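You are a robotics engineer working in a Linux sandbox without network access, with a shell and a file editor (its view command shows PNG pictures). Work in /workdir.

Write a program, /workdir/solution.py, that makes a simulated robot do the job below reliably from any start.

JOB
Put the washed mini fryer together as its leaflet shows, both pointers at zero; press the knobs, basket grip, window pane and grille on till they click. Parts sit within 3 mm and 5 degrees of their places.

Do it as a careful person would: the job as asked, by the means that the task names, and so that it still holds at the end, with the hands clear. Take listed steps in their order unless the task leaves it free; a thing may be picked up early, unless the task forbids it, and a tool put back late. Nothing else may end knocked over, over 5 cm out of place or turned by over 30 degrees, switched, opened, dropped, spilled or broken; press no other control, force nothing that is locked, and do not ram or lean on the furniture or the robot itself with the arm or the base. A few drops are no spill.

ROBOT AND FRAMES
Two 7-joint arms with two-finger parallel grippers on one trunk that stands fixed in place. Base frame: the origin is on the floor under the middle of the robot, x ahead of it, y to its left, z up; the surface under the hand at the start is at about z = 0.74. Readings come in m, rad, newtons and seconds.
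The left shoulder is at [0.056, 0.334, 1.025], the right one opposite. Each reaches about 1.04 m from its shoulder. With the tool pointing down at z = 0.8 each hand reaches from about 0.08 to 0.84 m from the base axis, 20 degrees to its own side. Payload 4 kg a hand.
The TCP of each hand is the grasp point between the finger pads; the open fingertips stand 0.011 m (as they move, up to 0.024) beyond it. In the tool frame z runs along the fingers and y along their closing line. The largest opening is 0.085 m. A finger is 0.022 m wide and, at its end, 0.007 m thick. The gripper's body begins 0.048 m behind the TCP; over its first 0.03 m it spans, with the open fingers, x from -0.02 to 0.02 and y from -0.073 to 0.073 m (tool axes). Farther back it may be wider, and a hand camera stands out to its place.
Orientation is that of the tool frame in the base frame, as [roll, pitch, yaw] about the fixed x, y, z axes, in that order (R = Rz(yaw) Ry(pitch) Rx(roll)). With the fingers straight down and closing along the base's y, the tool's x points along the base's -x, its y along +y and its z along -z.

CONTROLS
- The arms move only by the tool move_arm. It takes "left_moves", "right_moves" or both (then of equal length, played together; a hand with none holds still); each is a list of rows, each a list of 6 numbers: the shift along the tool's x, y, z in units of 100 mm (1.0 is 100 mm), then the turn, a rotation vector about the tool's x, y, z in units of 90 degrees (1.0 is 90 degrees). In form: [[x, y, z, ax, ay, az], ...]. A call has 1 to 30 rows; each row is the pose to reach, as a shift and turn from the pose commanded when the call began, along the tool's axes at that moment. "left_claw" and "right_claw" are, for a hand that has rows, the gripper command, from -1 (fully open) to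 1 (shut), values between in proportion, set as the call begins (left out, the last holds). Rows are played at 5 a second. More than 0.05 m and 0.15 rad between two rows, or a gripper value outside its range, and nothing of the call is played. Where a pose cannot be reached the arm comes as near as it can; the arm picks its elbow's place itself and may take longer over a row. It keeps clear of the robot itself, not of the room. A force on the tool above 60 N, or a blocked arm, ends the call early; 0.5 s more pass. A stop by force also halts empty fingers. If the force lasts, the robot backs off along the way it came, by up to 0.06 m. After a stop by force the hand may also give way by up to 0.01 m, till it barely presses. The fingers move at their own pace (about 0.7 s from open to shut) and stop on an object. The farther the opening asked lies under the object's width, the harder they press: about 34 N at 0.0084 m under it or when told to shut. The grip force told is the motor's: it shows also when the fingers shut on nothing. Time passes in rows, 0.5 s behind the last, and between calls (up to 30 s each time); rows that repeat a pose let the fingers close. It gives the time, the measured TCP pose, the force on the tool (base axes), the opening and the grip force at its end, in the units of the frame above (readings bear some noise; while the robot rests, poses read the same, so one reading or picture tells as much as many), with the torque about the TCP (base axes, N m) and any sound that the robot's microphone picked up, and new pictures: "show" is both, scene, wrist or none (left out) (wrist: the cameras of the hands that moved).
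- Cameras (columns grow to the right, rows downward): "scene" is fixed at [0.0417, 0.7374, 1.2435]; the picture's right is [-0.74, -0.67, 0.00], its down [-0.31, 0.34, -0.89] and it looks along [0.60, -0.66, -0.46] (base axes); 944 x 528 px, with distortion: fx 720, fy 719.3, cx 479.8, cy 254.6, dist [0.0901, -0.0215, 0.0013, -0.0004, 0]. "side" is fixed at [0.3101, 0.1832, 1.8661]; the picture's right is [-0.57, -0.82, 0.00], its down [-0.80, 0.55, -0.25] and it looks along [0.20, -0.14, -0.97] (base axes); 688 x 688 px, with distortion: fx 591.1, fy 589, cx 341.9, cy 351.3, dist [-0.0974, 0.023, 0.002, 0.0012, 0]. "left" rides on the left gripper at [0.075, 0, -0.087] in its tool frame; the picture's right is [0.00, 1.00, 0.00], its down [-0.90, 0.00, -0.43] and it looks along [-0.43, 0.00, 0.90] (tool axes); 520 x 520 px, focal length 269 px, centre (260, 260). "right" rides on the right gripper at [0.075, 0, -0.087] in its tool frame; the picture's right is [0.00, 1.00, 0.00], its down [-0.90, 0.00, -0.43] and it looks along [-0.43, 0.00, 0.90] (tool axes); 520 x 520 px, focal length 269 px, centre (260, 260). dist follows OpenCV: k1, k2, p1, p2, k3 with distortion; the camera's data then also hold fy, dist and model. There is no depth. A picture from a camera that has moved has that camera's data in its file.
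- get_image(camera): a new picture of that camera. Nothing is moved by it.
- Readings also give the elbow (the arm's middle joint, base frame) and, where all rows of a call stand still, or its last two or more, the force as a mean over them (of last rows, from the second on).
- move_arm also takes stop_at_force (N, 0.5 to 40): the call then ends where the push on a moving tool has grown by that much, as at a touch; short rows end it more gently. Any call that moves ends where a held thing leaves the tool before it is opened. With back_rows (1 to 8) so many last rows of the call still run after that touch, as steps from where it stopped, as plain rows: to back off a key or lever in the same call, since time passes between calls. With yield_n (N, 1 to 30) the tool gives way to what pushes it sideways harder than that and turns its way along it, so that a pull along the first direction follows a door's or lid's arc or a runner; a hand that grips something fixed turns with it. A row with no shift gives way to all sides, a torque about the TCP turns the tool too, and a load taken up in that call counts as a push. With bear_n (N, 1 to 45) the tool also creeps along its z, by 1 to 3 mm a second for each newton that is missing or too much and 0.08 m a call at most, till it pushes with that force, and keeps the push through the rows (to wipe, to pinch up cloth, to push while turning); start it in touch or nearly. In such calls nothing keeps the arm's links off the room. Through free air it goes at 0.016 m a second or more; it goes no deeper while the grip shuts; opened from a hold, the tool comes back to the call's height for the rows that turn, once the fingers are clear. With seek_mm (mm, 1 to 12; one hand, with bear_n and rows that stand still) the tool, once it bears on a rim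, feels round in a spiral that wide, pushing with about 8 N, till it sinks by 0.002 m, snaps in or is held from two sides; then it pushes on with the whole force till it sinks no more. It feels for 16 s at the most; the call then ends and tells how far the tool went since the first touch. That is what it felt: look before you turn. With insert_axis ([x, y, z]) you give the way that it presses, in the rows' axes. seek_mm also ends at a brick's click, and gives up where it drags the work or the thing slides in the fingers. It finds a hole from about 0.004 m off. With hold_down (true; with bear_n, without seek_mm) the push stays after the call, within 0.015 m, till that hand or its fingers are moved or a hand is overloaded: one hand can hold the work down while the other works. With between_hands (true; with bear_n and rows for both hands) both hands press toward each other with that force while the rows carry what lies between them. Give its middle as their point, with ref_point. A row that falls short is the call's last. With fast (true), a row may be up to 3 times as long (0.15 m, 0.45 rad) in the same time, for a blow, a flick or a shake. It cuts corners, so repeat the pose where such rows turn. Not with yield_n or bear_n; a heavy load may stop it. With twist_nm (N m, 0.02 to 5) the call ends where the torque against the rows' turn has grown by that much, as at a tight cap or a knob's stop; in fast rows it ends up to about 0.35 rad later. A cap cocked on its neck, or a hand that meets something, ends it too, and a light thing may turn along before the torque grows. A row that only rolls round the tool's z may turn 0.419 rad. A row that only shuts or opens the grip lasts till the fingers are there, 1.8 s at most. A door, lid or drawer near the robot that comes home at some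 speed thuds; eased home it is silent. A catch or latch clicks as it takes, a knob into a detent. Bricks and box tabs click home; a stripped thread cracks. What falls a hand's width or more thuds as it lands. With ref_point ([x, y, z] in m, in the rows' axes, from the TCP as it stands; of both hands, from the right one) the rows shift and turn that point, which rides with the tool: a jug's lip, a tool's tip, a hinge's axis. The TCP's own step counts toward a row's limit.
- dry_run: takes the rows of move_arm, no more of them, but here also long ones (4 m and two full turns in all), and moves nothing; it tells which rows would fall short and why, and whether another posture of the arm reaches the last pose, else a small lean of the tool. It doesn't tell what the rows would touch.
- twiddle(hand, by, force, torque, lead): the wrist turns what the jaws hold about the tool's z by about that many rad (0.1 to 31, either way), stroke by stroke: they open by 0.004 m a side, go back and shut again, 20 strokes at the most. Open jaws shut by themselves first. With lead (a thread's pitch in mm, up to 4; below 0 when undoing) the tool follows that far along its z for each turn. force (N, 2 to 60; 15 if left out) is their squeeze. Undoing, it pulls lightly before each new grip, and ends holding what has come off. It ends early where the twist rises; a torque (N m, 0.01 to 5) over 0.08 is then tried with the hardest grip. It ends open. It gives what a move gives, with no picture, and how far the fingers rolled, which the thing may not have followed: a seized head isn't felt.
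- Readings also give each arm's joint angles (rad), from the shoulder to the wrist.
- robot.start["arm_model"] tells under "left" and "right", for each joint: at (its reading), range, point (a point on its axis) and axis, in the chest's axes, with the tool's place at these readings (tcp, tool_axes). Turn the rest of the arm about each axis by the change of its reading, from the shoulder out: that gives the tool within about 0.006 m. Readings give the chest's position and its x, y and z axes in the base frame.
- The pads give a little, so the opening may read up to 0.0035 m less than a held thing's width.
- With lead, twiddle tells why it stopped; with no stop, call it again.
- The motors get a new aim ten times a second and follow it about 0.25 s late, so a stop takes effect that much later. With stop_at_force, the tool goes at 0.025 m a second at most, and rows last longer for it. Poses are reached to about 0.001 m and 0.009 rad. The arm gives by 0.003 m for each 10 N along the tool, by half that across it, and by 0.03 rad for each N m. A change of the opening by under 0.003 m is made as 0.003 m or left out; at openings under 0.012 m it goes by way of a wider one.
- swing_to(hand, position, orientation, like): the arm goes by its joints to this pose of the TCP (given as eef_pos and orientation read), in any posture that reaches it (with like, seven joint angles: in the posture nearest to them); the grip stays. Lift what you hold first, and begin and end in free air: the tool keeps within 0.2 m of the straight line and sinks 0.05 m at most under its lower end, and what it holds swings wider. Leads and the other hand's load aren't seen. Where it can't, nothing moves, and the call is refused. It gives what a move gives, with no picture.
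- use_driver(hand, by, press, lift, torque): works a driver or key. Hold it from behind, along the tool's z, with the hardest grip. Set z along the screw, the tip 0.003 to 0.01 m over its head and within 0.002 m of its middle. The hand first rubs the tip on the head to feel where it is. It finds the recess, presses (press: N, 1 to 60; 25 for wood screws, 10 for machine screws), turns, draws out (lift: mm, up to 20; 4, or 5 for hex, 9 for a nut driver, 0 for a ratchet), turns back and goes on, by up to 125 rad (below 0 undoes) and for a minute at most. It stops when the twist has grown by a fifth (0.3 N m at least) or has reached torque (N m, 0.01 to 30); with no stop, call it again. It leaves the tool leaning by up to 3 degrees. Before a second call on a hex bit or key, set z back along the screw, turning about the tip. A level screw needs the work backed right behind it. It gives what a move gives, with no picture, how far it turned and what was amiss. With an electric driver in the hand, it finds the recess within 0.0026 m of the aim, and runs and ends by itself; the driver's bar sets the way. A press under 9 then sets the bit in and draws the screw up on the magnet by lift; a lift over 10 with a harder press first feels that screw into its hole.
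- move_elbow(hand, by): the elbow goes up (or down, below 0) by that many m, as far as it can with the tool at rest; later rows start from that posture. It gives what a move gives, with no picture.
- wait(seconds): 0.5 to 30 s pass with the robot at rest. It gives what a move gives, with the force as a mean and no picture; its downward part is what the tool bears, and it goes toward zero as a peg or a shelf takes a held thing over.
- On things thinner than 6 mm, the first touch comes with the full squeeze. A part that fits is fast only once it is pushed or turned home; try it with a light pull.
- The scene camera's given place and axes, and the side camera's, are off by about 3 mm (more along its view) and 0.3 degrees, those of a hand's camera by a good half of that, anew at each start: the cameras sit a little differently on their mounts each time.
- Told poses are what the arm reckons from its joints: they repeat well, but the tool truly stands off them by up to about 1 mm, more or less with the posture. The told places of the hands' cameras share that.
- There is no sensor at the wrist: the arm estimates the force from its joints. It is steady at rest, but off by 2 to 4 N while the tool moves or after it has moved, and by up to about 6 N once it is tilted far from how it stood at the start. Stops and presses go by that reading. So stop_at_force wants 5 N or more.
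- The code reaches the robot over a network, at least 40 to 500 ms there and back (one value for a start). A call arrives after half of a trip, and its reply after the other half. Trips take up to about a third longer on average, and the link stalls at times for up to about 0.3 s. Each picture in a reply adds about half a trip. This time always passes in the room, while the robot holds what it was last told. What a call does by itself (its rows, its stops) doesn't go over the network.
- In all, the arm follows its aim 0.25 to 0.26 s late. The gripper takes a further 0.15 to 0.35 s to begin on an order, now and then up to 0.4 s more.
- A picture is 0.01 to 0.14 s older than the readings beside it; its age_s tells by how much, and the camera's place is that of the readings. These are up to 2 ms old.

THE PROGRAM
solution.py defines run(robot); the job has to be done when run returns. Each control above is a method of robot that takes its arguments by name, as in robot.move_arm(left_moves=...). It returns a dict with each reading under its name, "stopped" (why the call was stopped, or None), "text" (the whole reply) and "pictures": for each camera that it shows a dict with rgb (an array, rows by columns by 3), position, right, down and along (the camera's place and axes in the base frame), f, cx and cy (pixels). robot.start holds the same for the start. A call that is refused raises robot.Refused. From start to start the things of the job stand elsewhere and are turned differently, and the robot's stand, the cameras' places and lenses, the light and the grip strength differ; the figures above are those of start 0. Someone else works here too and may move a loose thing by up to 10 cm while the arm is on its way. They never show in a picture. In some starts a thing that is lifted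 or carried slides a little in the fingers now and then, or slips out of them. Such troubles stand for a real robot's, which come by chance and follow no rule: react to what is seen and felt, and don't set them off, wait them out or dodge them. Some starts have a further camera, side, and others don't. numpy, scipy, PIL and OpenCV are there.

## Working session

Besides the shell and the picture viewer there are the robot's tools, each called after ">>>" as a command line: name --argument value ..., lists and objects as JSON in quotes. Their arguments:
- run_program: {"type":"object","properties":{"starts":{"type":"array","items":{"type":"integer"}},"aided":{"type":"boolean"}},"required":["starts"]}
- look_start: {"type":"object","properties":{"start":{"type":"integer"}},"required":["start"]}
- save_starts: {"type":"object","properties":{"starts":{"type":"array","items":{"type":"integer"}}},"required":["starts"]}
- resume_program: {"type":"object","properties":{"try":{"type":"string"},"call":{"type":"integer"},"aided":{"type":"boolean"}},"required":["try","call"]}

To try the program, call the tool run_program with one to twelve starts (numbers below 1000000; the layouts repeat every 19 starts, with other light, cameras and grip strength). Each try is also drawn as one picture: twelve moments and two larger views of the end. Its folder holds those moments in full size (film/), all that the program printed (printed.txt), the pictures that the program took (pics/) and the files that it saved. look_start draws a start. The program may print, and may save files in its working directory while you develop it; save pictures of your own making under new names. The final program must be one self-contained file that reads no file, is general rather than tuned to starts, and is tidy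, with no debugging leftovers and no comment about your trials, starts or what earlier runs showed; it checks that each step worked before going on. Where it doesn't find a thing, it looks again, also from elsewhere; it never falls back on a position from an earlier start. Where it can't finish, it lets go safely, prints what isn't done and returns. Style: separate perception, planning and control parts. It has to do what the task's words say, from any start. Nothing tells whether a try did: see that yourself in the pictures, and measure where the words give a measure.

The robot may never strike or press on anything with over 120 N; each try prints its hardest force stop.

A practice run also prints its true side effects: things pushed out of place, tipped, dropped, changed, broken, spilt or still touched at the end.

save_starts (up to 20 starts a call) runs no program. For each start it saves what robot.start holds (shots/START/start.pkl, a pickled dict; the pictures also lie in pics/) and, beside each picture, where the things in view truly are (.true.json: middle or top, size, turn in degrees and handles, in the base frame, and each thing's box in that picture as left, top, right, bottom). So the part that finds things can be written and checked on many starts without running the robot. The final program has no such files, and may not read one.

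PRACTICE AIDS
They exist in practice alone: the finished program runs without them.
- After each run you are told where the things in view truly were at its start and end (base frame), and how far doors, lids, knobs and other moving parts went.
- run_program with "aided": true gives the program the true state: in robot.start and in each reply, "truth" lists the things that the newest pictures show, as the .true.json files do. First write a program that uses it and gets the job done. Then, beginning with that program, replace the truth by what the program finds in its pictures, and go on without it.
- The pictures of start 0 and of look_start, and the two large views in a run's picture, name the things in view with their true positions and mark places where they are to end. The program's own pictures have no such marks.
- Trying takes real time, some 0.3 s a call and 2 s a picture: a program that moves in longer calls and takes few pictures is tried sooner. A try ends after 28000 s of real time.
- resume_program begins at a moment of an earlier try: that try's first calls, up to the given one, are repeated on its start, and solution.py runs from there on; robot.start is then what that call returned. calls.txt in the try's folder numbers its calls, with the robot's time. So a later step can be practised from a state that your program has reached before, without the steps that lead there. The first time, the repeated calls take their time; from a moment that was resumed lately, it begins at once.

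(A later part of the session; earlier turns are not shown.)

View /workdir/v/a.png

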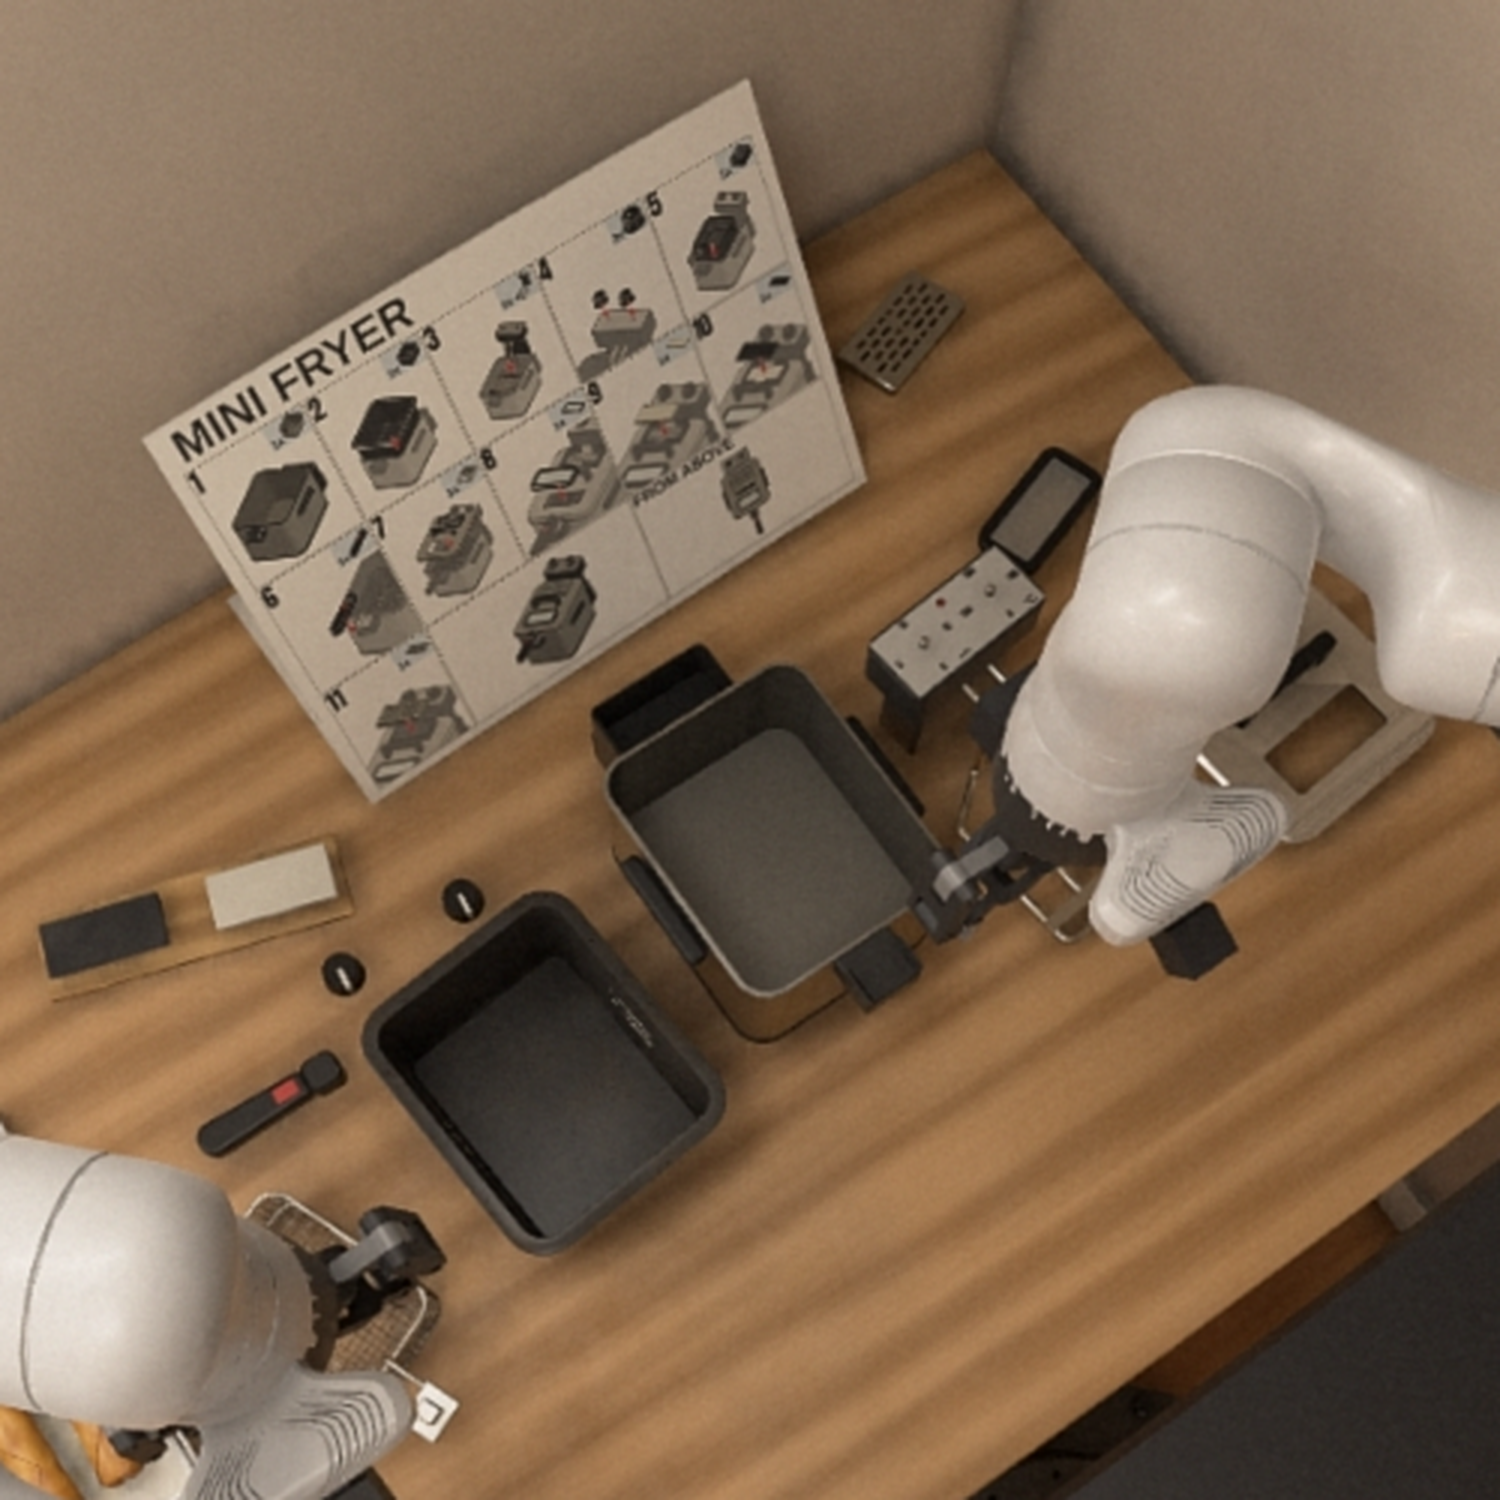

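View /workdir/v/b.png

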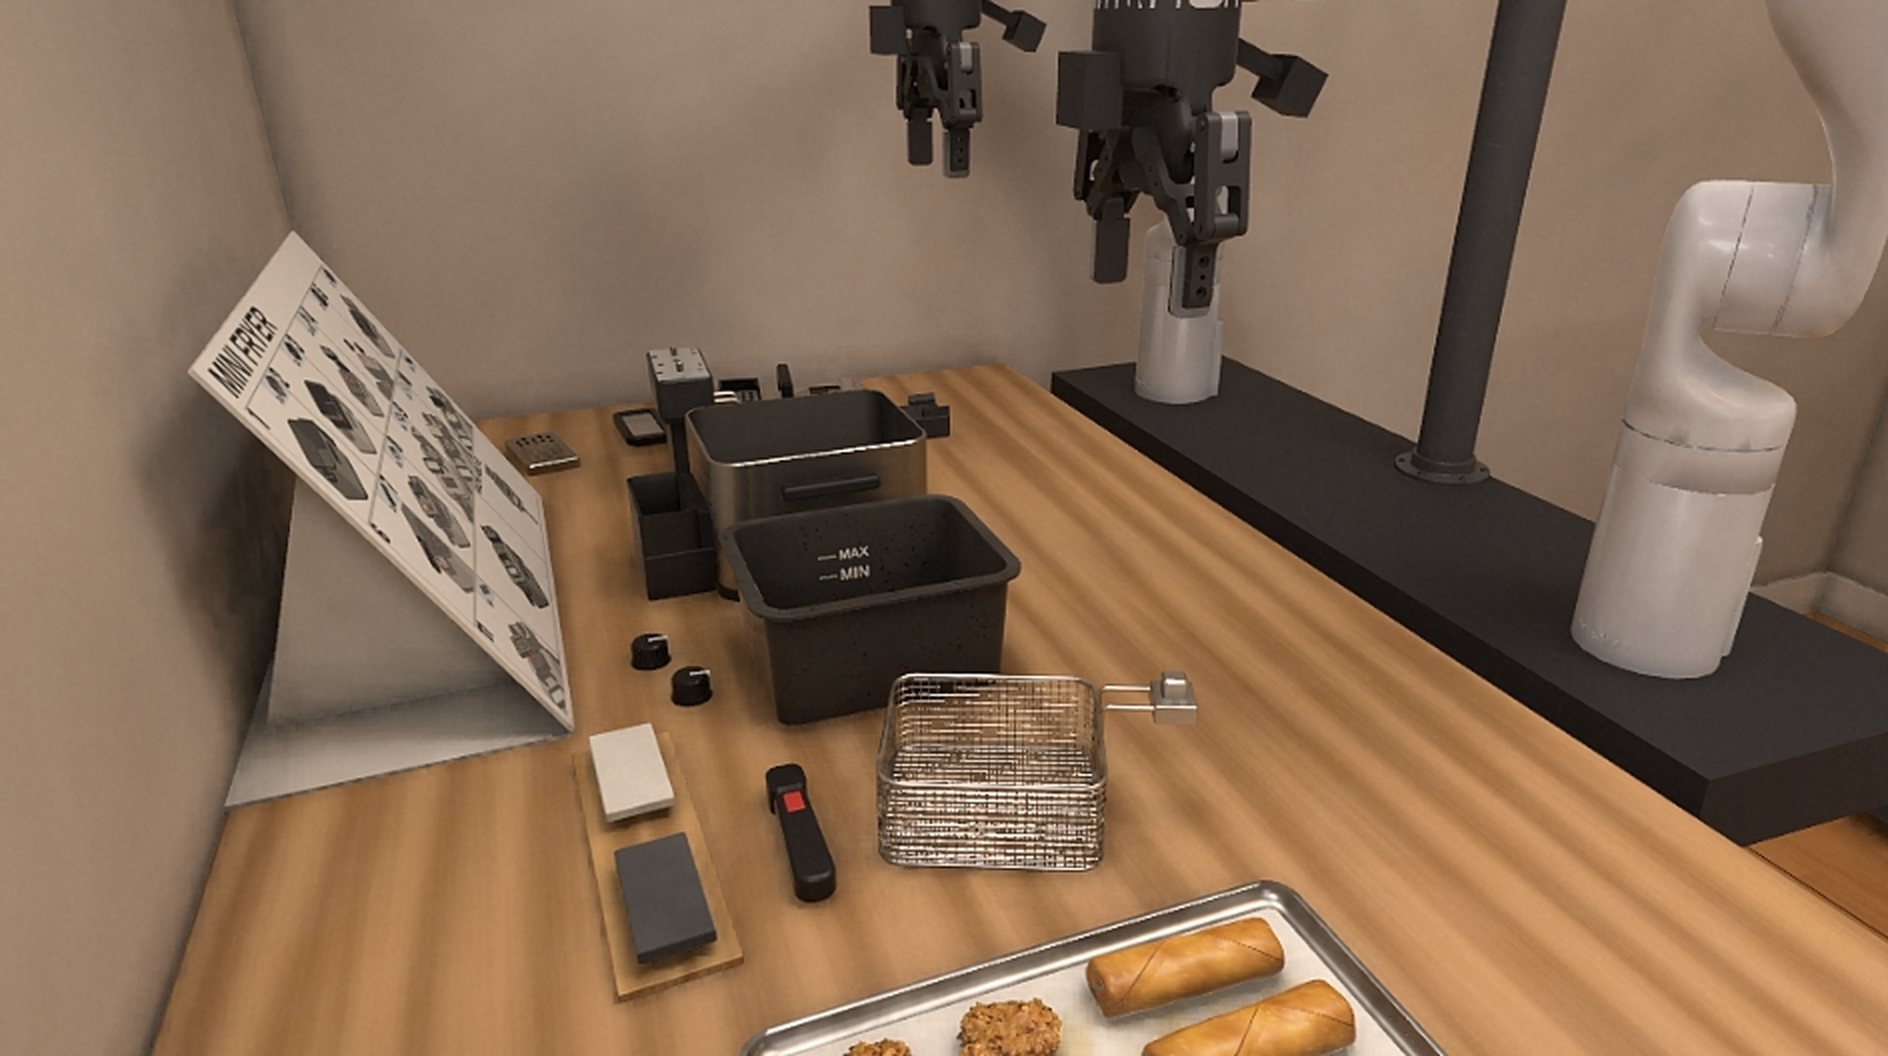

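```bash
mkdir -p /workdir/dev; cd /workdir/dev; cat > base0.py <<'E'
import numpy as np, pickle, time, os
from scipy.spatial.transform import Rotation as Rot
def T(p, R):
    M=np.eye(4); M[:3,:3]=R; M[:3,3]=p; return M
def rz(a): return Rot.from_euler('z',a,degrees=True).as_matrix()
def ry(a): return Rot.from_euler('y',a,degrees=True).as_matrix()
def rx(a): return Rot.from_euler('x',a,degrees=True).as_matrix()
DOWN=np.diag([-1.,1.,-1.])
def down(p,yaw=0,tilt=0): return T(p, rz(yaw)@ry(-tilt)@DOWN)
CAM=np.array([0.075,0,-0.087])
class Bot:
    def __init__(s,robot):
        s.r=robot; s.last=robot.start; s.shots=[]
    def pose(s,h):
        return T(s.last[h+'_eef_pos'],Rot.from_euler('xyz',s.last[h+'_orientation']).as_matrix())
    def go(s,h,goal,claw=None,step=0.045,rstep=0.14,**kw):
        a=s.pose(h); d=np.linalg.inv(a)@goal
        rv=Rot.from_matrix(d[:3,:3]).as_rotvec()
        n=max(1,int(np.ceil(max(np.linalg.norm(d[:3,3])/step,np.linalg.norm(rv)/rstep))))
        if n>30:
            f=29/n
            s.go(h,a@T(d[:3,3]*f,Rot.from_rotvec(rv*f).as_matrix()),claw,step,rstep,**kw); return s.go(h,goal,claw,step,rstep,**kw)
        rows=[list(d[:3,3]*10*(i+1)/n)+list(rv/(np.pi/2)*(i+1)/n) for i in range(n)]
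        kw[h+'_moves']=[[float(x) for x in r] for r in rows]
        if claw is not None: kw[h+'_claw']=claw
        s.last=s.r.move_arm(**kw)
        e=np.linalg.inv(goal)@s.pose(h)
        print('go',h,np.round(goal[:3,3],4),'err',np.round(e[:3,3]*1000,1),np.round(np.degrees(Rot.from_matrix(e[:3,:3]).as_rotvec()),2),s.last['stopped'],'t',s.last['time_s'],'F',s.last[h+'_contact_force'],'gap',s.last[h+'_finger_gap'])
        return s.last
    def snap(s,cam,tag):
        r=s.r.get_image(camera=cam)
        p=dict(r['pictures'][cam]); p['tag']=tag; p['cam']=cam; p['truth']=r.get('truth')
        if cam in('left','right'): p['tool']=s.pose(cam)
        s.shots.append(p); return p
    def save(s,name='shots.pkl'):
        pickle.dump(s.shots,open(name,'wb'))
def campose(c,yaw,tilt):
    M=down([0,0,0],yaw,tilt); M[:3,3]=np.array(c)-M[:3,:3]@CAM; return M
E
cat > e1.py <<'E'
def run(robot):
    b=Bot(robot)
    print(os.getcwd(), list(robot.start.keys()))
    print(robot.start.get('truth'))
    b.go('left',down([0.45,0.4,1.1]))
    n=np.array([-0.81,0,0.58]); u=np.array([0.58,0,0.81]); c=np.array([0.896,-0.044,0.873])
    b.go('right',campose(c+n*0.33+u*0.0,0,45))
    r=robot.get_image(camera='right'); print(r.keys()); print(r['text'])
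    b.snap('right','leaf_all')
    for v in (0.06,-0.02):
      for y in (0.13,0.0,-0.13):
        b.go('right',campose(c+n*0.17+u*v+np.array([0,y,0]),0,40))
        b.snap('right','leaf')
    b.go('right',down([0.5,-0.2,1.1]))
    b.save()
E
cat base0.py e1.py > ../solution.py
```

```text
(no output)
```

>>> run_program --starts '[0]' --aided true

```text
start 0: the program ran to its end; ended at 23 s after 17 calls; force stops 0; side effects: none; picture: runs/002_start0/film.png
truly, at the start (base frame, m): enamel oil pan middle [0.553, 0.147, 0.786], turned -85.0 degrees; heating unit middle [0.556, -0.228, 0.809], turned -84.0 degrees; small mesh basket middle [0.493, 0.341, 0.786], turned -68.0 degrees; mini fryer cover middle [0.509, -0.413, 0.767], turned -84.0 degrees; grease filter pad middle [0.776, 0.225, 0.756], turned -108.0 degrees; charcoal filter pad middle [0.81, 0.335, 0.756], turned -108.0 degrees; pointer knob middle [0.701, 0.217, 0.748], turned -96.0 degrees; pointer knob middle [0.699, 0.125, 0.748], turned -97.0 degrees; basket grip middle [0.651, 0.302, 0.749], turned 178.0 degrees; window pane middle [0.713, -0.368, 0.746], turned -71.0 degrees; vent grille middle [0.89, -0.376, 0.746], turned -71.0 degrees; mini fryer housing middle [0.603, -0.05, 0.803], turned -90.0 degrees; golden spring roll middle [0.546, 0.495, 0.755], turned -3.0 degrees; golden spring roll middle [0.543, 0.543, 0.755], turned 2.0 degrees; small nugget middle [0.641, 0.503, 0.754], turned 4.0 degrees
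truly, at the end (base frame, m): enamel oil pan middle [0.553, 0.147, 0.786], turned -85.0 degrees; heating unit middle [0.556, -0.228, 0.809], turned -84.0 degrees; small mesh basket middle [0.493, 0.341, 0.786], turned -68.0 degrees; mini fryer cover middle [0.509, -0.413, 0.767], turned -84.0 degrees; grease filter pad middle [0.776, 0.225, 0.756], turned -108.0 degrees; charcoal filter pad middle [0.81, 0.335, 0.756], turned -108.0 degrees; pointer knob middle [0.701, 0.217, 0.748], turned -96.0 degrees; pointer knob middle [0.699, 0.125, 0.748], turned -97.0 degrees; basket grip middle [0.651, 0.302, 0.749], turned 178.0 degrees; window pane middle [0.713, -0.368, 0.746], turned -71.0 degrees; vent grille middle [0.89, -0.376, 0.746], turned -71.0 degrees; golden spring roll middle [0.546, 0.495, 0.755], turned -3.0 degrees; mini fryer housing middle [0.603, -0.05, 0.803], turned -90.0 degrees; golden spring roll middle [0.543, 0.543, 0.755], turned 2.0 degrees; golden spring roll middle [0.546, 0.591, 0.755], turned -2.0 degrees; small nugget middle [0.641, 0.503, 0.754], turned 4.0 degrees
], 'size': [0.082, 0.038, 0.007], 'yaw': -108.0, 'tilt': 0, 'foot_top_z': [0.753, 0.76]}, {'name': 'pointer knob', 'centre': [0.701, 0.217, 0.748], 'size': [0.028, 0.026, 0.017], 'yaw': -96.0, 'tilt': 0, 'foot_top_z': [0.74, 0.757]}, {'name': 'pointer knob', 'centre': [0.699, 0.125, 0.748], 'size': [0.028, 0.026, 0.017], 'yaw': -97.0, 'tilt': 0, 'foot_top_z': [0.74, 0.757]}, {'name': 'basket grip', 'centre': [0.651, 0.302, 0.749], 'size': [0.023, 0.104, 0.018], 'yaw': 178.0, 'tilt': 0, 'foot_top_z': [0.74, 0.758]}, {'name': 'window pane', 'centre': [0.713, -0.368, 0.746], 'size': [0.1, 0.05, 0.013], 'yaw': -71.0, 'tilt': 0, 'foot_top_z': [0.74, 0.753]}, {'name': 'vent grille',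 'centre': [0.89, -0.376, 0.746], 'size': [0.096, 0.052, 0.011], 'yaw': -71.0, 'tilt': 0, 'foot_top_z': [0.74, 0.751]}, {'name': 'mini fryer housing', 'centre': [0.603, -0.05, 0.803], 'size': [0.178, 0.27, 0.127], 'yaw': -90.0, 'tilt': 0, 'foot_top_z': [0.74, 0.867]}, {'name': 'golden spring roll', 'centre': [0.546, 0.495, 0.755], 'size': [0.099, 0.029, 0.023], 'yaw': -3.0, 'tilt': 0, 'foot_top_z': [0.744, 0.767]}, {'name': 'golden spring roll', 'centre': [0.543, 0.543, 0.755], 'size': [0.099, 0.029, 0.023], 'yaw': 2.0, 'tilt': 0, 'foot_top_z': [0.744, 0.767]}, {'name': 'small nugget', 'centre': [0.641, 0.503, 0.754], 'size': [0.049, 0.038, 0.021], 'yaw': 4.0, 'tilt': 0, 'foot_top_z': [0.744, 0.765]}]
go left [0.45 0.4  1.1 ] err [ 0.5  0.5 -0.2] [ 0.32 -0.11 -0.02] None t 1.3 F [1.0, -2.6, 1.5] gap 0.0852
go right [ 0.7433 -0.044   1.0559] err [ 0.3 -0.2  0. ] [0.   0.31 0.02] None t 3.4 F [0.1, -2.5, 0.4] gap 0.0852
dict_keys(['stopped', 'text', 'taken', 'truth', 'pictures'])
taken
go right [0.9065 0.086  1.0018] err [ 27.2 -39.6 -44.3] [-0.04 -1.88 -0.07] None t 6.5 F [0.3, -0.9, 1.6] gap 0.0852
go right [ 0.9065 -0.044   1.0018] err [ 2.1 -0.9  0. ] [ 0.03 -0.51  0.07] None t 9.1 F [0.6, -3.0, 0.7] gap 0.0852
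go right [ 0.9065 -0.174   1.0018] err [-1.6  0.4 -0.4] [-0.1   0.52 -0.16] None t 11.3 F [0.1, -0.8, 1.2] gap 0.0852
go right [0.8601 0.086  0.937 ] err [ -7.7 -28.4  -2.3] [-0.08 -0.16 -0.07] None t 14.4 F [-0.2, -0.9, 2.0] gap 0.0852
go right [ 0.8601 -0.044   0.937 ] err [-0.4  1.6  0.7] [-0.15  0.01  0.2 ] None t 17.1 F [-0.2, -1.5, 0.5] gap 0.0852
go right [ 0.8601 -0.174   0.937 ] err [ 0.9  0.3 -0. ] [-0.19  0.01  0.16] None t 19.4 F [1.1, -1.8, 2.1] gap 0.0852
go right [ 0.5 -0.2  1.1] err [-0.3 -0.1  0. ] [ 0.21 -0.   -0.03] None t 22.8 F [0.9, 0.7, 0.5] gap 0.0852
```

```bash
cd /workdir; ls -R runs | head -60; head -c 600 runs/002_start0/printed.txt; cat runs/002_start0/calls.txt | head -30
```

```text
runs:
002_start0

runs/002_start0:
calls.txt
film
film.png
pics
printed.txt
shots.pkl
solution.py

runs/002_start0/film:
00_0s.png
01_0s.png
02_7s.png
03_7s.png
04_7s.png
05_14s.png
06_14s.png
07_20s.png
08_20s.png
09_20s.png
10_23s.png
11_23s.png

runs/002_start0/pics:
000_left.json
000_left.png
000_right.json
000_right.png
000_scene.json
000_scene.png
000_side.json
000_side.png
003_right.json
003_right.png
004_right.json
004_right.png
007_right.json
007_right.png
009_right.json
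009_right.png
011_right.json
011_right.png
014_right.json
014_right.png
016_right.json
016_right.png
018_right.json
018_right.png
/workdir/runs/002_start0 ['stopped', 'text', 'time_s', 'left_eef_pos', 'left_orientation', 'left_contact_force', 'left_ft_torque', 'left_finger_gap', 'left_grip_force', 'left_joint angles', 'left_elbow', 'right_eef_pos', 'right_orientation', 'right_contact_force', 'right_ft_torque', 'right_finger_gap', 'right_grip_force', 'right_joint angles', 'right_elbow', 'chest position', 'chest axes', 'truth', 'pictures', 'arm_model']
[{'name': 'enamel oil pan', 'centre': [0.553, 0.147, 0.786], 'size': [0.158, 0.188, 0.092], 'yaw': -85.0, 'tilt': 0, 'foot_top_z': [0.74, 0.832]}, {'name': 'heating unit', '1 1.3 s move_arm
2 3.4 s move_arm
3 3.7 s get_image
4 4.0 s get_image
5 6.5 s move_arm
6 6.7 s get_image
7 9.1 s move_arm
8 9.2 s get_image
9 11.3 s move_arm
10 11.5 s get_image
11 14.4 s move_arm
12 14.6 s get_image
13 17.1 s move_arm
14 17.2 s get_image
15 19.4 s move_arm
16 19.5 s get_image
17 22.8 s move_arm
```

```bash
cd /workdir; cat > dev/mont.py <<'E'
import sys,pickle,numpy as np,cv2
def mont(ims,out,cols=3,scale=1.0,labels=None):
    ims=[cv2.resize(i,None,fx=scale,fy=scale,interpolation=cv2.INTER_CUBIC if scale>1 else cv2.INTER_AREA) for i in ims]
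    h=max(i.shape[0] for i in ims); w=max(i.shape[1] for i in ims)
    rows=(len(ims)+cols-1)//cols
    M=np.zeros((rows*h,cols*w,3),np.uint8)
    for k,i in enumerate(ims):
        i=np.ascontiguousarray(i)
        if labels: cv2.putText(i,str(labels[k]),(4,16),0,0.55,(0,255,0),2)
        M[(k//cols)*h:(k//cols)*h+i.shape[0],(k%cols)*w:(k%cols)*w+i.shape[1]]=i
    cv2.imwrite(out,M[:,:,::-1])
if __name__=='__main__':
    S=pickle.load(open(sys.argv[1],'rb'))
    idx=eval(sys.argv[2]); cols=int(sys.argv[3]); sc=float(sys.argv[4]); rows=int(sys.argv[5]) if len(sys.argv)>5 else 520
    g=float(sys.argv[6]) if len(sys.argv)>6 else 1.0
    mont([(255*(S[i]['rgb'][:rows]/255.)**g).astype(np.uint8) for i in idx],'/workdir/v/m.png',cols,sc,[f"{i} {S[i]['tag']}" for i in idx])
E
python3 dev/mont.py runs/002_start0/shots.pkl "[0,1,2,3,4,5,6]" 3 1.25 400
```

```text
(no output)
```

View /workdir/v/m.png

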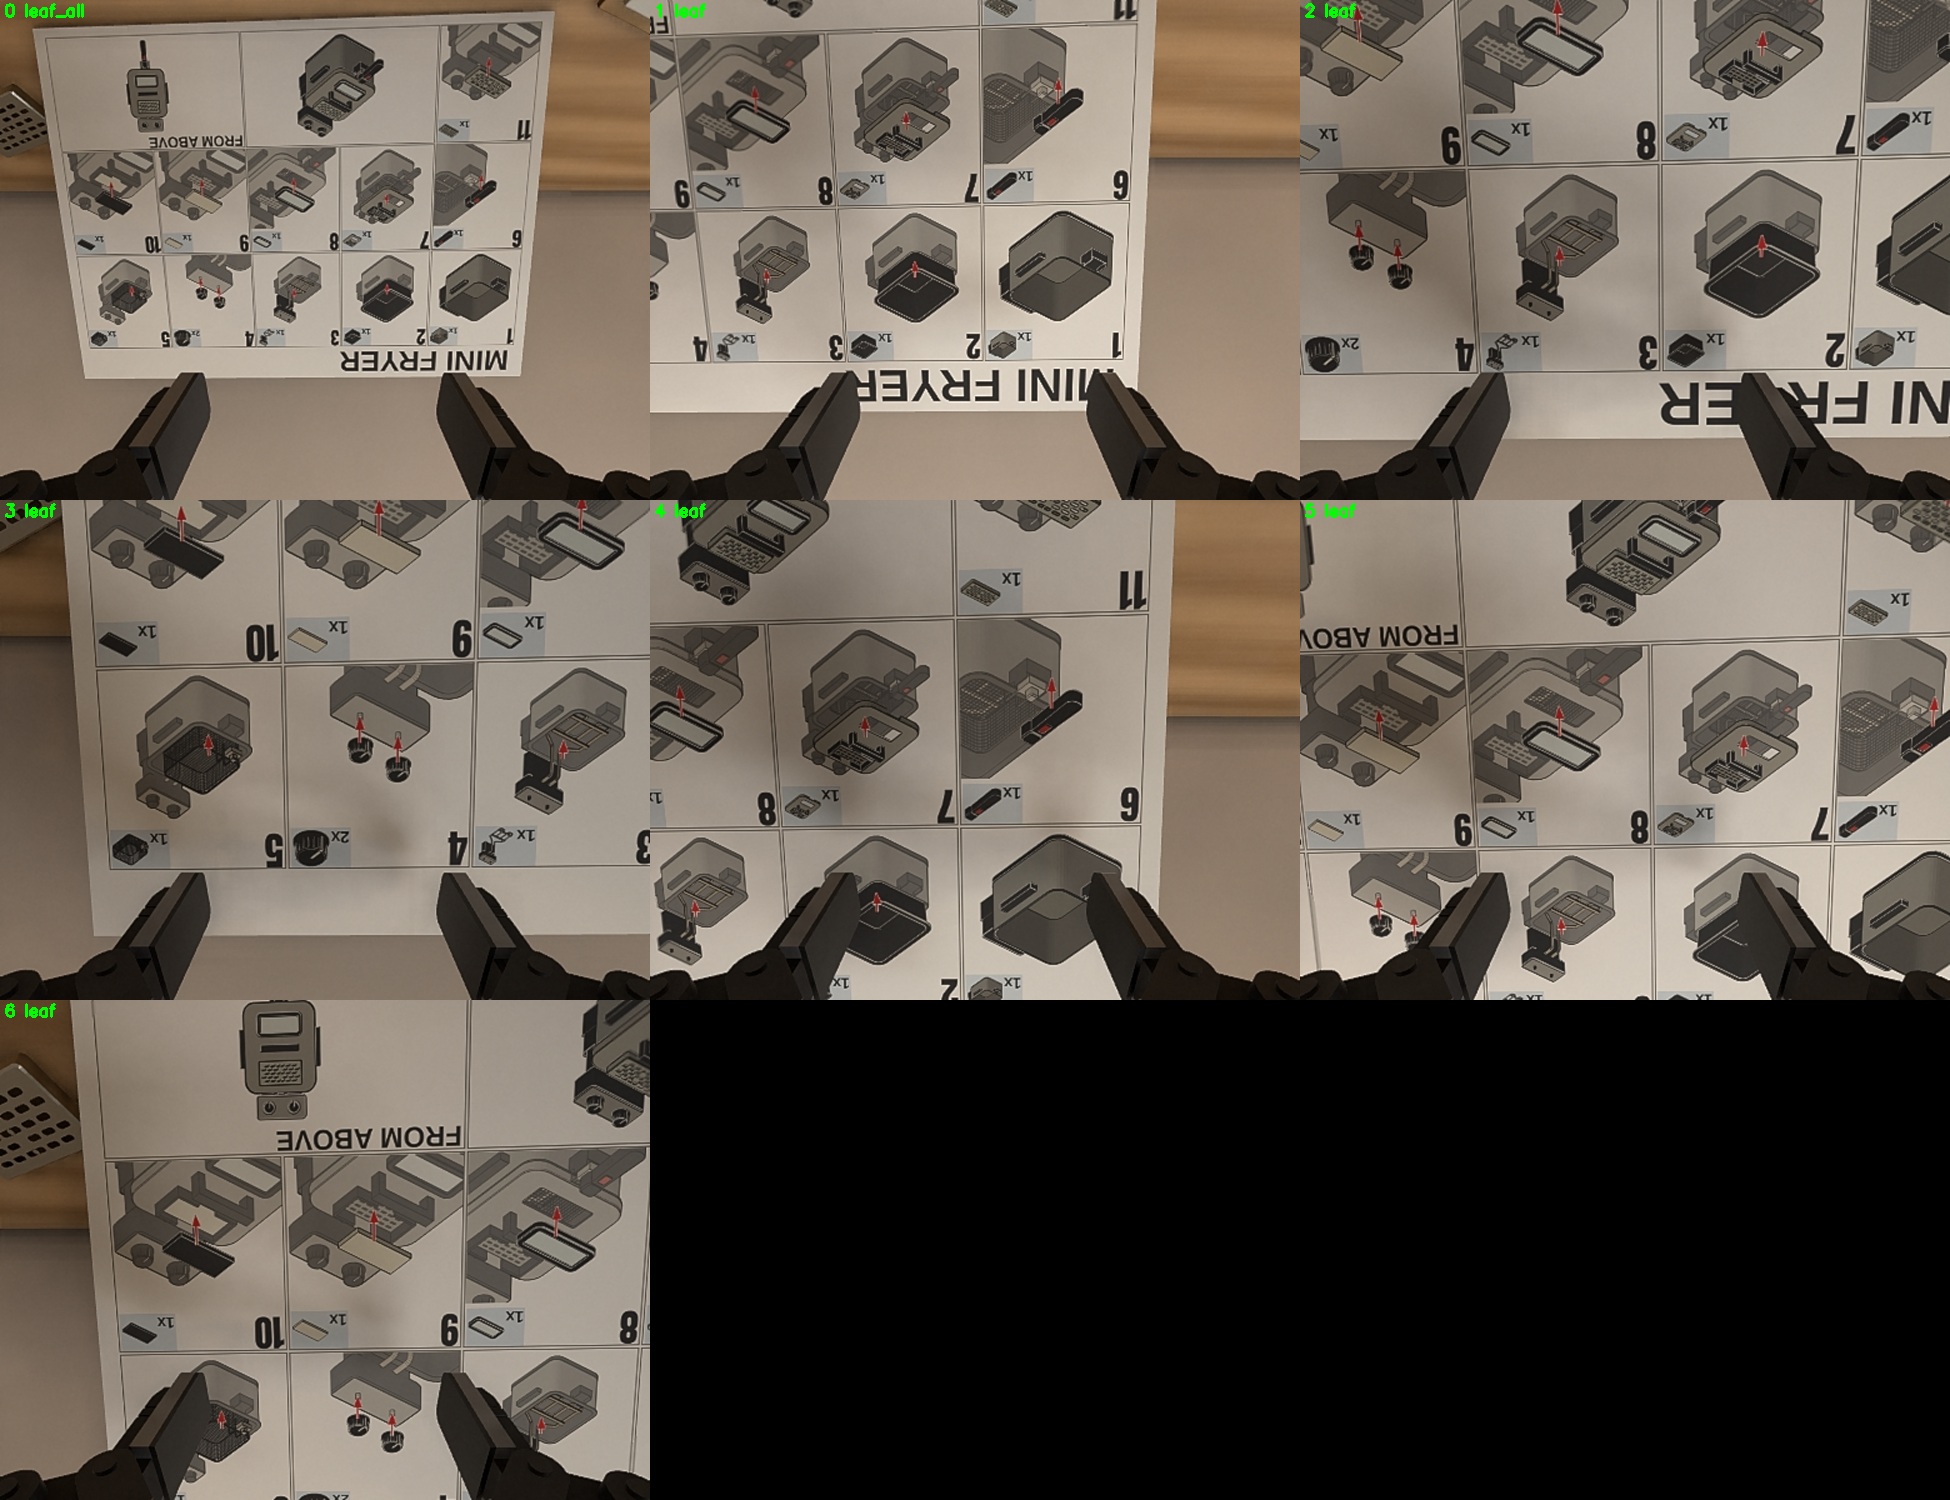

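```bash
cd /workdir/dev; cat >> base0.py <<'E'
def lookat(target,dist,yaw,tilt,row=170):
    R=down([0,0,0],yaw,tilt)[:3,:3]
    al=np.array([-0.43,0,0.903]); dn=np.array([-0.903,0,-0.43])
    d=al+dn*(row-260)/269; d/=np.linalg.norm(d)
    return campose(np.array(target)-R@d*dist,yaw,tilt)
E
cat > e2.py <<'E'
def run(robot):
    b=Bot(robot)
    tr={t['name']:t for t in robot.start['truth']}
    def view(h,tag,t,dist,yaw,tilt,row=170):
        g=lookat(t,dist,yaw,tilt,row)
        a=b.pose(h); z=max(1.02,g[2,3])
        if a[2,3]<z-0.02:
            u=a.copy(); u[2,3]=z; b.go(h,u)
        u=g.copy(); u[2,3]=z; b.go(h,u)
        if z>g[2,3]: b.go(h,g,stop_at_force=15) if False else b.go(h,g)
        b.snap(h,tag)
    b.go('left',down([0.45,0.45,1.1]))
    n=np.array([-0.81,0,0.58]); u=np.array([0.58,0,0.81]); c=np.array([0.896,-0.044,0.873])
    for y in (-0.13,0.02):
        b.go('right',lookat(c-u*0.11+np.array([0,y,0]),0.17,0,25,150)); b.snap('right','leaf')
    # housing
    view('right','hous',[0.60,-0.05,0.85],0.25,0,0)
    view('right','hsock',[0.71,-0.05,0.82],0.18,0,-5)
    view('right','hsock',[0.71,-0.05,0.82],0.2,60,10)
    view('right','hbrk',[0.485,-0.05,0.85],0.15,0,0)
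    view('right','hbrk',[0.485,-0.05,0.85],0.15,0,35)
    view('right','hbrk',[0.485,-0.05,0.85],0.16,80,35)
    # heater
    view('right','heat',[0.64,-0.22,0.877],0.13,0,-5)
    view('right','heat',[0.58,-0.225,0.81],0.25,0,25)
    view('right','heat',[0.58,-0.225,0.81],0.25,85,40)
    view('right','heat',[0.64,-0.22,0.877],0.14,60,25)
    # cover
    view('right','cov',[0.509,-0.413,0.77],0.2,6,-5)
    view('right','cov',[0.555,-0.409,0.77],0.15,6,-10)
    view('right','cov',[0.46,-0.417,0.76],0.14,6,0)
    view('right','cov',[0.509,-0.413,0.77],0.2,6,35)
    view('right','cov',[0.509,-0.413,0.77],0.2,96,40)
    view('right','pane',[0.713,-0.368,0.75],0.14,19,0)
    view('right','pane',[0.713,-0.368,0.75],0.14,90,35)
    view('right','grille',[0.89,-0.376,0.75],0.14,0,10)
    view('right','grille',[0.89,-0.376,0.75],0.15,0,40)
    u=b.pose('right'); u[2,3]=1.05; b.go('right',u)
    b.go('right',down([0.45,-0.35,1.1]))
    view('left','pan',[0.553,0.147,0.82],0.24,5,-5)
    view('left','pan',[0.553,0.147,0.80],0.24,5,40)
    view('left','bask',[0.493,0.341,0.81],0.2,22,-5)
    view('left','bask',[0.425,0.313,0.82],0.13,22,-5)
    view('left','bask',[0.425,0.313,0.82],0.14,22,40)
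    view('left','bask',[0.47,0.33,0.80],0.2,-68,40)
    view('left','grip',[0.651,0.302,0.755],0.16,0,-5)
    view('left','grip',[0.651,0.302,0.755],0.16,-60,25)
    view('left','knob',[0.701,0.217,0.755],0.13,0,-5)
    view('left','knob',[0.701,0.217,0.755],0.14,-70,30)
    view('left','pads',[0.79,0.28,0.755],0.17,-18,0)
    view('left','pads',[0.79,0.28,0.755],0.17,-18,40)
    u=b.pose('left'); u[2,3]=1.05; b.go('left',u)
    b.save()
E
cat base0.py e2.py > ../solution.py
```

```text
(no output)
```

>>> run_program --starts '[0]' --aided true

```text
start 0: the program ran to its end; ended at 158 s after 121 calls; force stops 0; side effects: none; picture: runs/003_start0/film.png
truly, at the start (base frame, m): enamel oil pan middle [0.553, 0.147, 0.786], turned -85.0 degrees; heating unit middle [0.556, -0.228, 0.809], turned -84.0 degrees; small mesh basket middle [0.493, 0.341, 0.786], turned -68.0 degrees; mini fryer cover middle [0.509, -0.413, 0.767], turned -84.0 degrees; grease filter pad middle [0.776, 0.225, 0.756], turned -108.0 degrees; charcoal filter pad middle [0.81, 0.335, 0.756], turned -108.0 degrees; pointer knob middle [0.701, 0.217, 0.748], turned -96.0 degrees; pointer knob middle [0.699, 0.125, 0.748], turned -97.0 degrees; basket grip middle [0.651, 0.302, 0.749], turned 178.0 degrees; window pane middle [0.713, -0.368, 0.746], turned -71.0 degrees; vent grille middle [0.89, -0.376, 0.746], turned -71.0 degrees; mini fryer housing middle [0.603, -0.05, 0.803], turned -90.0 degrees; golden spring roll middle [0.546, 0.495, 0.755], turned -3.0 degrees; golden spring roll middle [0.543, 0.543, 0.755], turned 2.0 degrees; small nugget middle [0.641, 0.503, 0.754], turned 4.0 degrees
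truly, at the end (base frame, m): enamel oil pan middle [0.553, 0.147, 0.786], turned -85.0 degrees; heating unit middle [0.556, -0.228, 0.809], turned -84.0 degrees; small mesh basket middle [0.493, 0.341, 0.786], turned -68.0 degrees; mini fryer cover middle [0.509, -0.413, 0.767], turned -84.0 degrees; grease filter pad middle [0.776, 0.225, 0.756], turned -108.0 degrees; charcoal filter pad middle [0.81, 0.335, 0.756], turned -108.0 degrees; pointer knob middle [0.701, 0.217, 0.748], turned -96.0 degrees; pointer knob middle [0.699, 0.125, 0.748], turned -97.0 degrees; basket grip middle [0.651, 0.302, 0.749], turned 178.0 degrees; window pane middle [0.713, -0.368, 0.746], turned -71.0 degrees; vent grille middle [0.89, -0.376, 0.746], turned -71.0 degrees; drying board middle [0.793, 0.28, 0.746], turned -108.0 degrees; small nugget middle [0.709, 0.503, 0.754], turned -3.0 degrees; mini fryer leaflet middle [0.894, -0.069, 0.873], turned -88.0 degrees; dip cup cap middle [0.816, 0.517, 0.745], turned -90.0 degrees; small nugget middle [0.641, 0.503, 0.754], turned 4.0 degrees
.38] None t 120.2 F [-0.6, -1.3, 0.2] gap 0.0852
go left [0.4358 0.3172 1.02  ] err [-0.2 -0.5  0.4] [0.21 0.17 0.17] None t 122.6 F [1.7, -1.4, -0.2] gap 0.0852
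go left [0.4577 0.3604 1.02  ] err [-2.  -3.3  0.3] [-3.86  0.13 -4.23] None t 128.2 F [-0.8, 0.7, -0.3] gap 0.0852
go left [0.4577 0.3604 0.9181] err [-64.4  -4.8 -71.5] [-3.44 -0.01 -4.49] None t 129.8 F [-2.1, 0.3, 1.9] gap 0.0852
go left [0.7126 0.302  1.02  ] err [7.2 2.2 0.5] [ 0.5  -1.27  1.41] None t 133.3 F [0.8, 0.9, 0.6] gap 0.0852
go left [0.7126 0.302  0.8217] err [-0.4 -0.2 -0.5] [-0.08  0.1  -0.09] None t 135.0 F [0.5, 0.0, 1.3] gap 0.0852
go left [0.7131 0.3018 1.02  ] err [-0.8  0.4 26.4] [ 0.13 -0.11 -0.  ] None t 137.2 F [2.0, 0.9, 1.2] gap 0.0852
go left [0.661  0.2846 1.02  ] err [ 2.6 23.3 13.6] [ -4.56  11.81 -26.79] None t 139.5 F [-0.2, 0.3, 3.0] gap 0.0852
go left [0.661  0.2846 0.8436] err [ -65.5   21.4 -137. ] [ -4.41  11.37 -25.79] None t 140.4 F [1.3, 0.0, 1.4] gap 0.0852
go left [0.6803 0.2941 1.02  ] err [ 4.5  2.3 13.3] [ 0.13 -0.09 -0.44] None t 141.7 F [1.2, 0.4, -0.3] gap 0.0852
go left [0.7637 0.217  1.02  ] err [37.1 35.2 10. ] [ 2.92 -6.72 14.62] None t 143.1 F [-0.1, 1.2, 1.2] gap 0.0852
go left [0.7637 0.217  0.7917] err [  28.5   17.  -106.3] [ 1.32 -4.08  7.48] None t 145.1 F [0.1, -1.6, 2.1] gap 0.0852
go left [0.7445 0.234  1.02  ] err [ -0.7   4.2 109.7] [ 0.12 -0.   -0.11] None t 146.2 F [0.3, 0.2, 2.2] gap 0.0852
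go left [0.7093 0.1942 1.02  ] err [47.8 27.7 49.5] [ -9.03  16.17 -38.16] None t 148.1 F [0.7, 0.6, 0.2] gap 0.0852
go left [0.7093 0.1942 0.829 ] err [ -45.8   26.9 -113.5] [ -8.79  15.75 -37.74] None t 148.9 F [-0.5, 0.7, 1.2] gap 0.0852
go left [0.7287 0.2194 1.02  ] err [13.3  6.4 62.9] [-0.11 -0.    0.  ] None t 150.1 F [-0.2, 0.9, 0.8] gap 0.0852
go left [0.8417 0.2632 1.02  ] err [ 93.4 -75.5  64.5] [  6.79 -11.05  12.63] None t 151.0 F [0.4, 1.6, 1.3] gap 0.0852
go left [0.8417 0.2632 0.8367] err [  92.   -72.7 -116. ] [  6.54 -10.63  12.31] None t 151.9 F [-0.3, 0.5, 1.7] gap 0.0852
go left [0.7318 0.2225 1.02  ] err [12.7  5.8 59.8] [-0.1 -0.1 -0.5] None t 153.0 F [-0.1, 0.3, 0.7] gap 0.0852
go left [0.7797 0.2834 1.02  ] err [ 0.1  0.2 -0.1] [ 0.14 -0.22 -0.29] None t 154.8 F [-0.5, 0.3, 1.4] gap 0.0852
go left [0.7797 0.2834 0.8526] err [ 0.9  1.  -0.4] [0.21 0.29 0.28] None t 156.2 F [-1.8, 2.4, -0.1] gap 0.0852
go left [0.7791 0.2846 1.05  ] err [-0.  -0.4 -0.1] [-0.03  0.23 -0.09] None t 158.2 F [1.3, -1.3, -0.8] gap 0.0852
```

```bash
cd /workdir; python3 dev/mont.py runs/003_start0/shots.pkl "range(0,12)" 3 1.25 340 0.7; cut -c1-130 runs/003_start0/printed.txt | awk '{print}' | grep -v "err \[[ -]*[0-2]\.[0-9]* *[ -][0-2]\.[0-9]* *[ -][0-2]\." | head -30
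```

```text
go right [ 0.8565 -0.024   0.8865] err [  0.2 -19.8  -1.9] [-0.36 -0.5   0.03] None t 7.5 F [0.0, 0.3, 1.4] gap 0.0852
go right [ 0.8555 -0.0438  1.02  ] err [49.2 -1.6 99.3] [-0.06 -0.4   0.1 ] None t 9.5 F [0.3, -2.6, 1.4] gap 0.0852
go right [ 0.771 -0.05   1.02 ] err [102.3  -0.5  16.9] [ 0.02 -4.31  0.09] None t 14.8 F [0.2, -0.1, 0.1] gap 0.0852
go right [ 0.771  -0.05    0.9067] err [110.7  -1.  -94.1] [ 0.02 -4.31  0.09] None t 15.7 F [0.0, -0.5, 1.7] gap 0.0852
go right [ 0.7253 -0.0235  1.02  ] err [37.4 24.9  1.7] [ 3.24  6.43 41.14] None t 17.3 F [-0.8, -0.7, 1.1] gap 0.0852
go right [ 0.7253 -0.0235  0.9386] err [ 16.7  18.3 -51.9] [ 2.45  3.84 27.78] None t 22.2 F [0.6, 0.1, 0.6] gap 0.0852
go right [ 0.6967 -0.0364  1.02  ] err [ 4.5 -1.  23.2] [-0.16 -0.35  0.1 ] None t 23.4 F [1.4, -1.0, 1.3] gap 0.0852
go right [ 0.4858 -0.0457  1.02  ] err [-9.9  5.   0.1] [13.8   0.48 17.38] stopped in row 9 (right hand): the arm was blocked (fo
go right [ 0.4858 -0.0457  0.9407] err [-62.3  11.1 -49.2] [12.06  0.92 13.83] stopped in row 2 (right hand): the arm was blocked;
go right [ 0.7027 -0.22    1.02  ] err [5.7 4.7 0.6] [-0.43 -0.81 -1.52] None t 40.2 F [0.5, -0.3, 1.1] gap 0.0852
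go right [ 0.7027 -0.2194  1.02  ] err [-1.  -1.  17.1] [-0.22 -0.11 -0.06] None t 43.3 F [0.1, -0.7, -0.1] gap 0.0852
go right [ 0.5524 -0.225   1.02  ] err [-20.   10.5  13.6] [ 0.19  4.49 -0.47] stopped in row 4 (right hand): the arm was blocked;
go right [ 0.5524 -0.225   0.9749] err [-23.   19.6 -19.1] [-0.39  3.68 -1.41] stopped in row 2 (right hand): the arm was blocked 
go right [ 0.574  -0.2941  1.02  ] err [-56.2  16.2  69. ] [41.49 14.88 68.85] stopped in row 2 (right hand): the arm was blocked 
go right [ 0.574  -0.2941  0.9622] err [-92.6  16.4  25.2] [39.87 14.37 65.07] stopped in row 2 (right hand): the arm was blocked 
go right [ 0.6553 -0.1935  1.02  ] err [ 32.7  66.  -14.6] [17.81  0.98 35.06] stopped in row 3 (right hand): the arm was blocked 
go right [ 0.6553 -0.1935  0.9486] err [ -6.7  64.8 -77.7] [17.26  0.49 30.51] stopped in row 2 (right hand): the arm was blocked 
go right [ 0.5689 -0.4067  1.02  ] err [-17.3 147.  -22.8] [  0.59 -17.6  -14.56] stopped in row 3 (right hand): the arm was block
go right [ 0.5689 -0.4067  0.8767] err [  -4.   114.4 -129.7] [  1.7  -13.76 -11.74] stopped in row 3 (right hand): the arm was bl
go right [ 0.6213 -0.402   0.8211] err [  8.   12.  -75.8] [ 1.25 -0.9  -1.45] stopped in row 5 (right hand): the arm was blocked;
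go right [ 0.5177 -0.4109  1.02  ] err [-56.8   6.9   2.4] [ 1.06  4.92 -1.18] stopped in row 3 (right hand): the arm was blocked;
go right [ 0.5177 -0.4109  0.812 ] err [ -53.8   19.9 -181. ] [ 1.27  4.39 -2.39] stopped in row 3 (right hand): the arm was block
go right [ 0.4867 -0.4153  1.02  ] err [-60.8  20.6  44.2] [ 0.48 34.68 -2.82] stopped in row 2 (right hand): the arm was blocked;
go right [ 0.4867 -0.4153  0.8905] err [-135.3   24.   -60.4] [ 0.4  34.21 -3.4 ] stopped in row 2 (right hand): the arm was block
go right [ 0.5124 -0.4456  1.02  ] err [-46.6 -55.3  40.8] [31.65 32.04 80.69] stopped in row 2 (right hand): the arm was blocked 
go right [ 0.5124 -0.4456  0.8881] err [-138.3  -54.4  -50.4] [30.73 31.54 77.16] stopped in row 2 (right hand): the arm was block
go right [ 0.7679 -0.3491  1.02  ] err [72.7 18.8  2.2] [ 0.34 -1.31  1.78] None t 80.9 F [-0.6, 0.6, -0.5] gap 0.0852
go right [ 0.7679 -0.3491  0.802 ] err [  49.4   11.5 -143.1] [ 0.33 -0.57  1.61] None t 82.3 F [0.3, -1.4, 0.8] gap 0.0852
go right [ 0.7174 -0.3543  1.02  ] err [ 1.9  0.6 69.7] [ 0.   -0.06  0.4 ] None t 83.4 F [0.5, -1.2, -0.6] gap 0.0852
go right [ 0.713  -0.3503  1.02  ] err [43.6 -3.  53.7] [22.86 29.26 69.92] None t 84.3 F [0.5, 0.1, 1.6] gap 0.0852
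```

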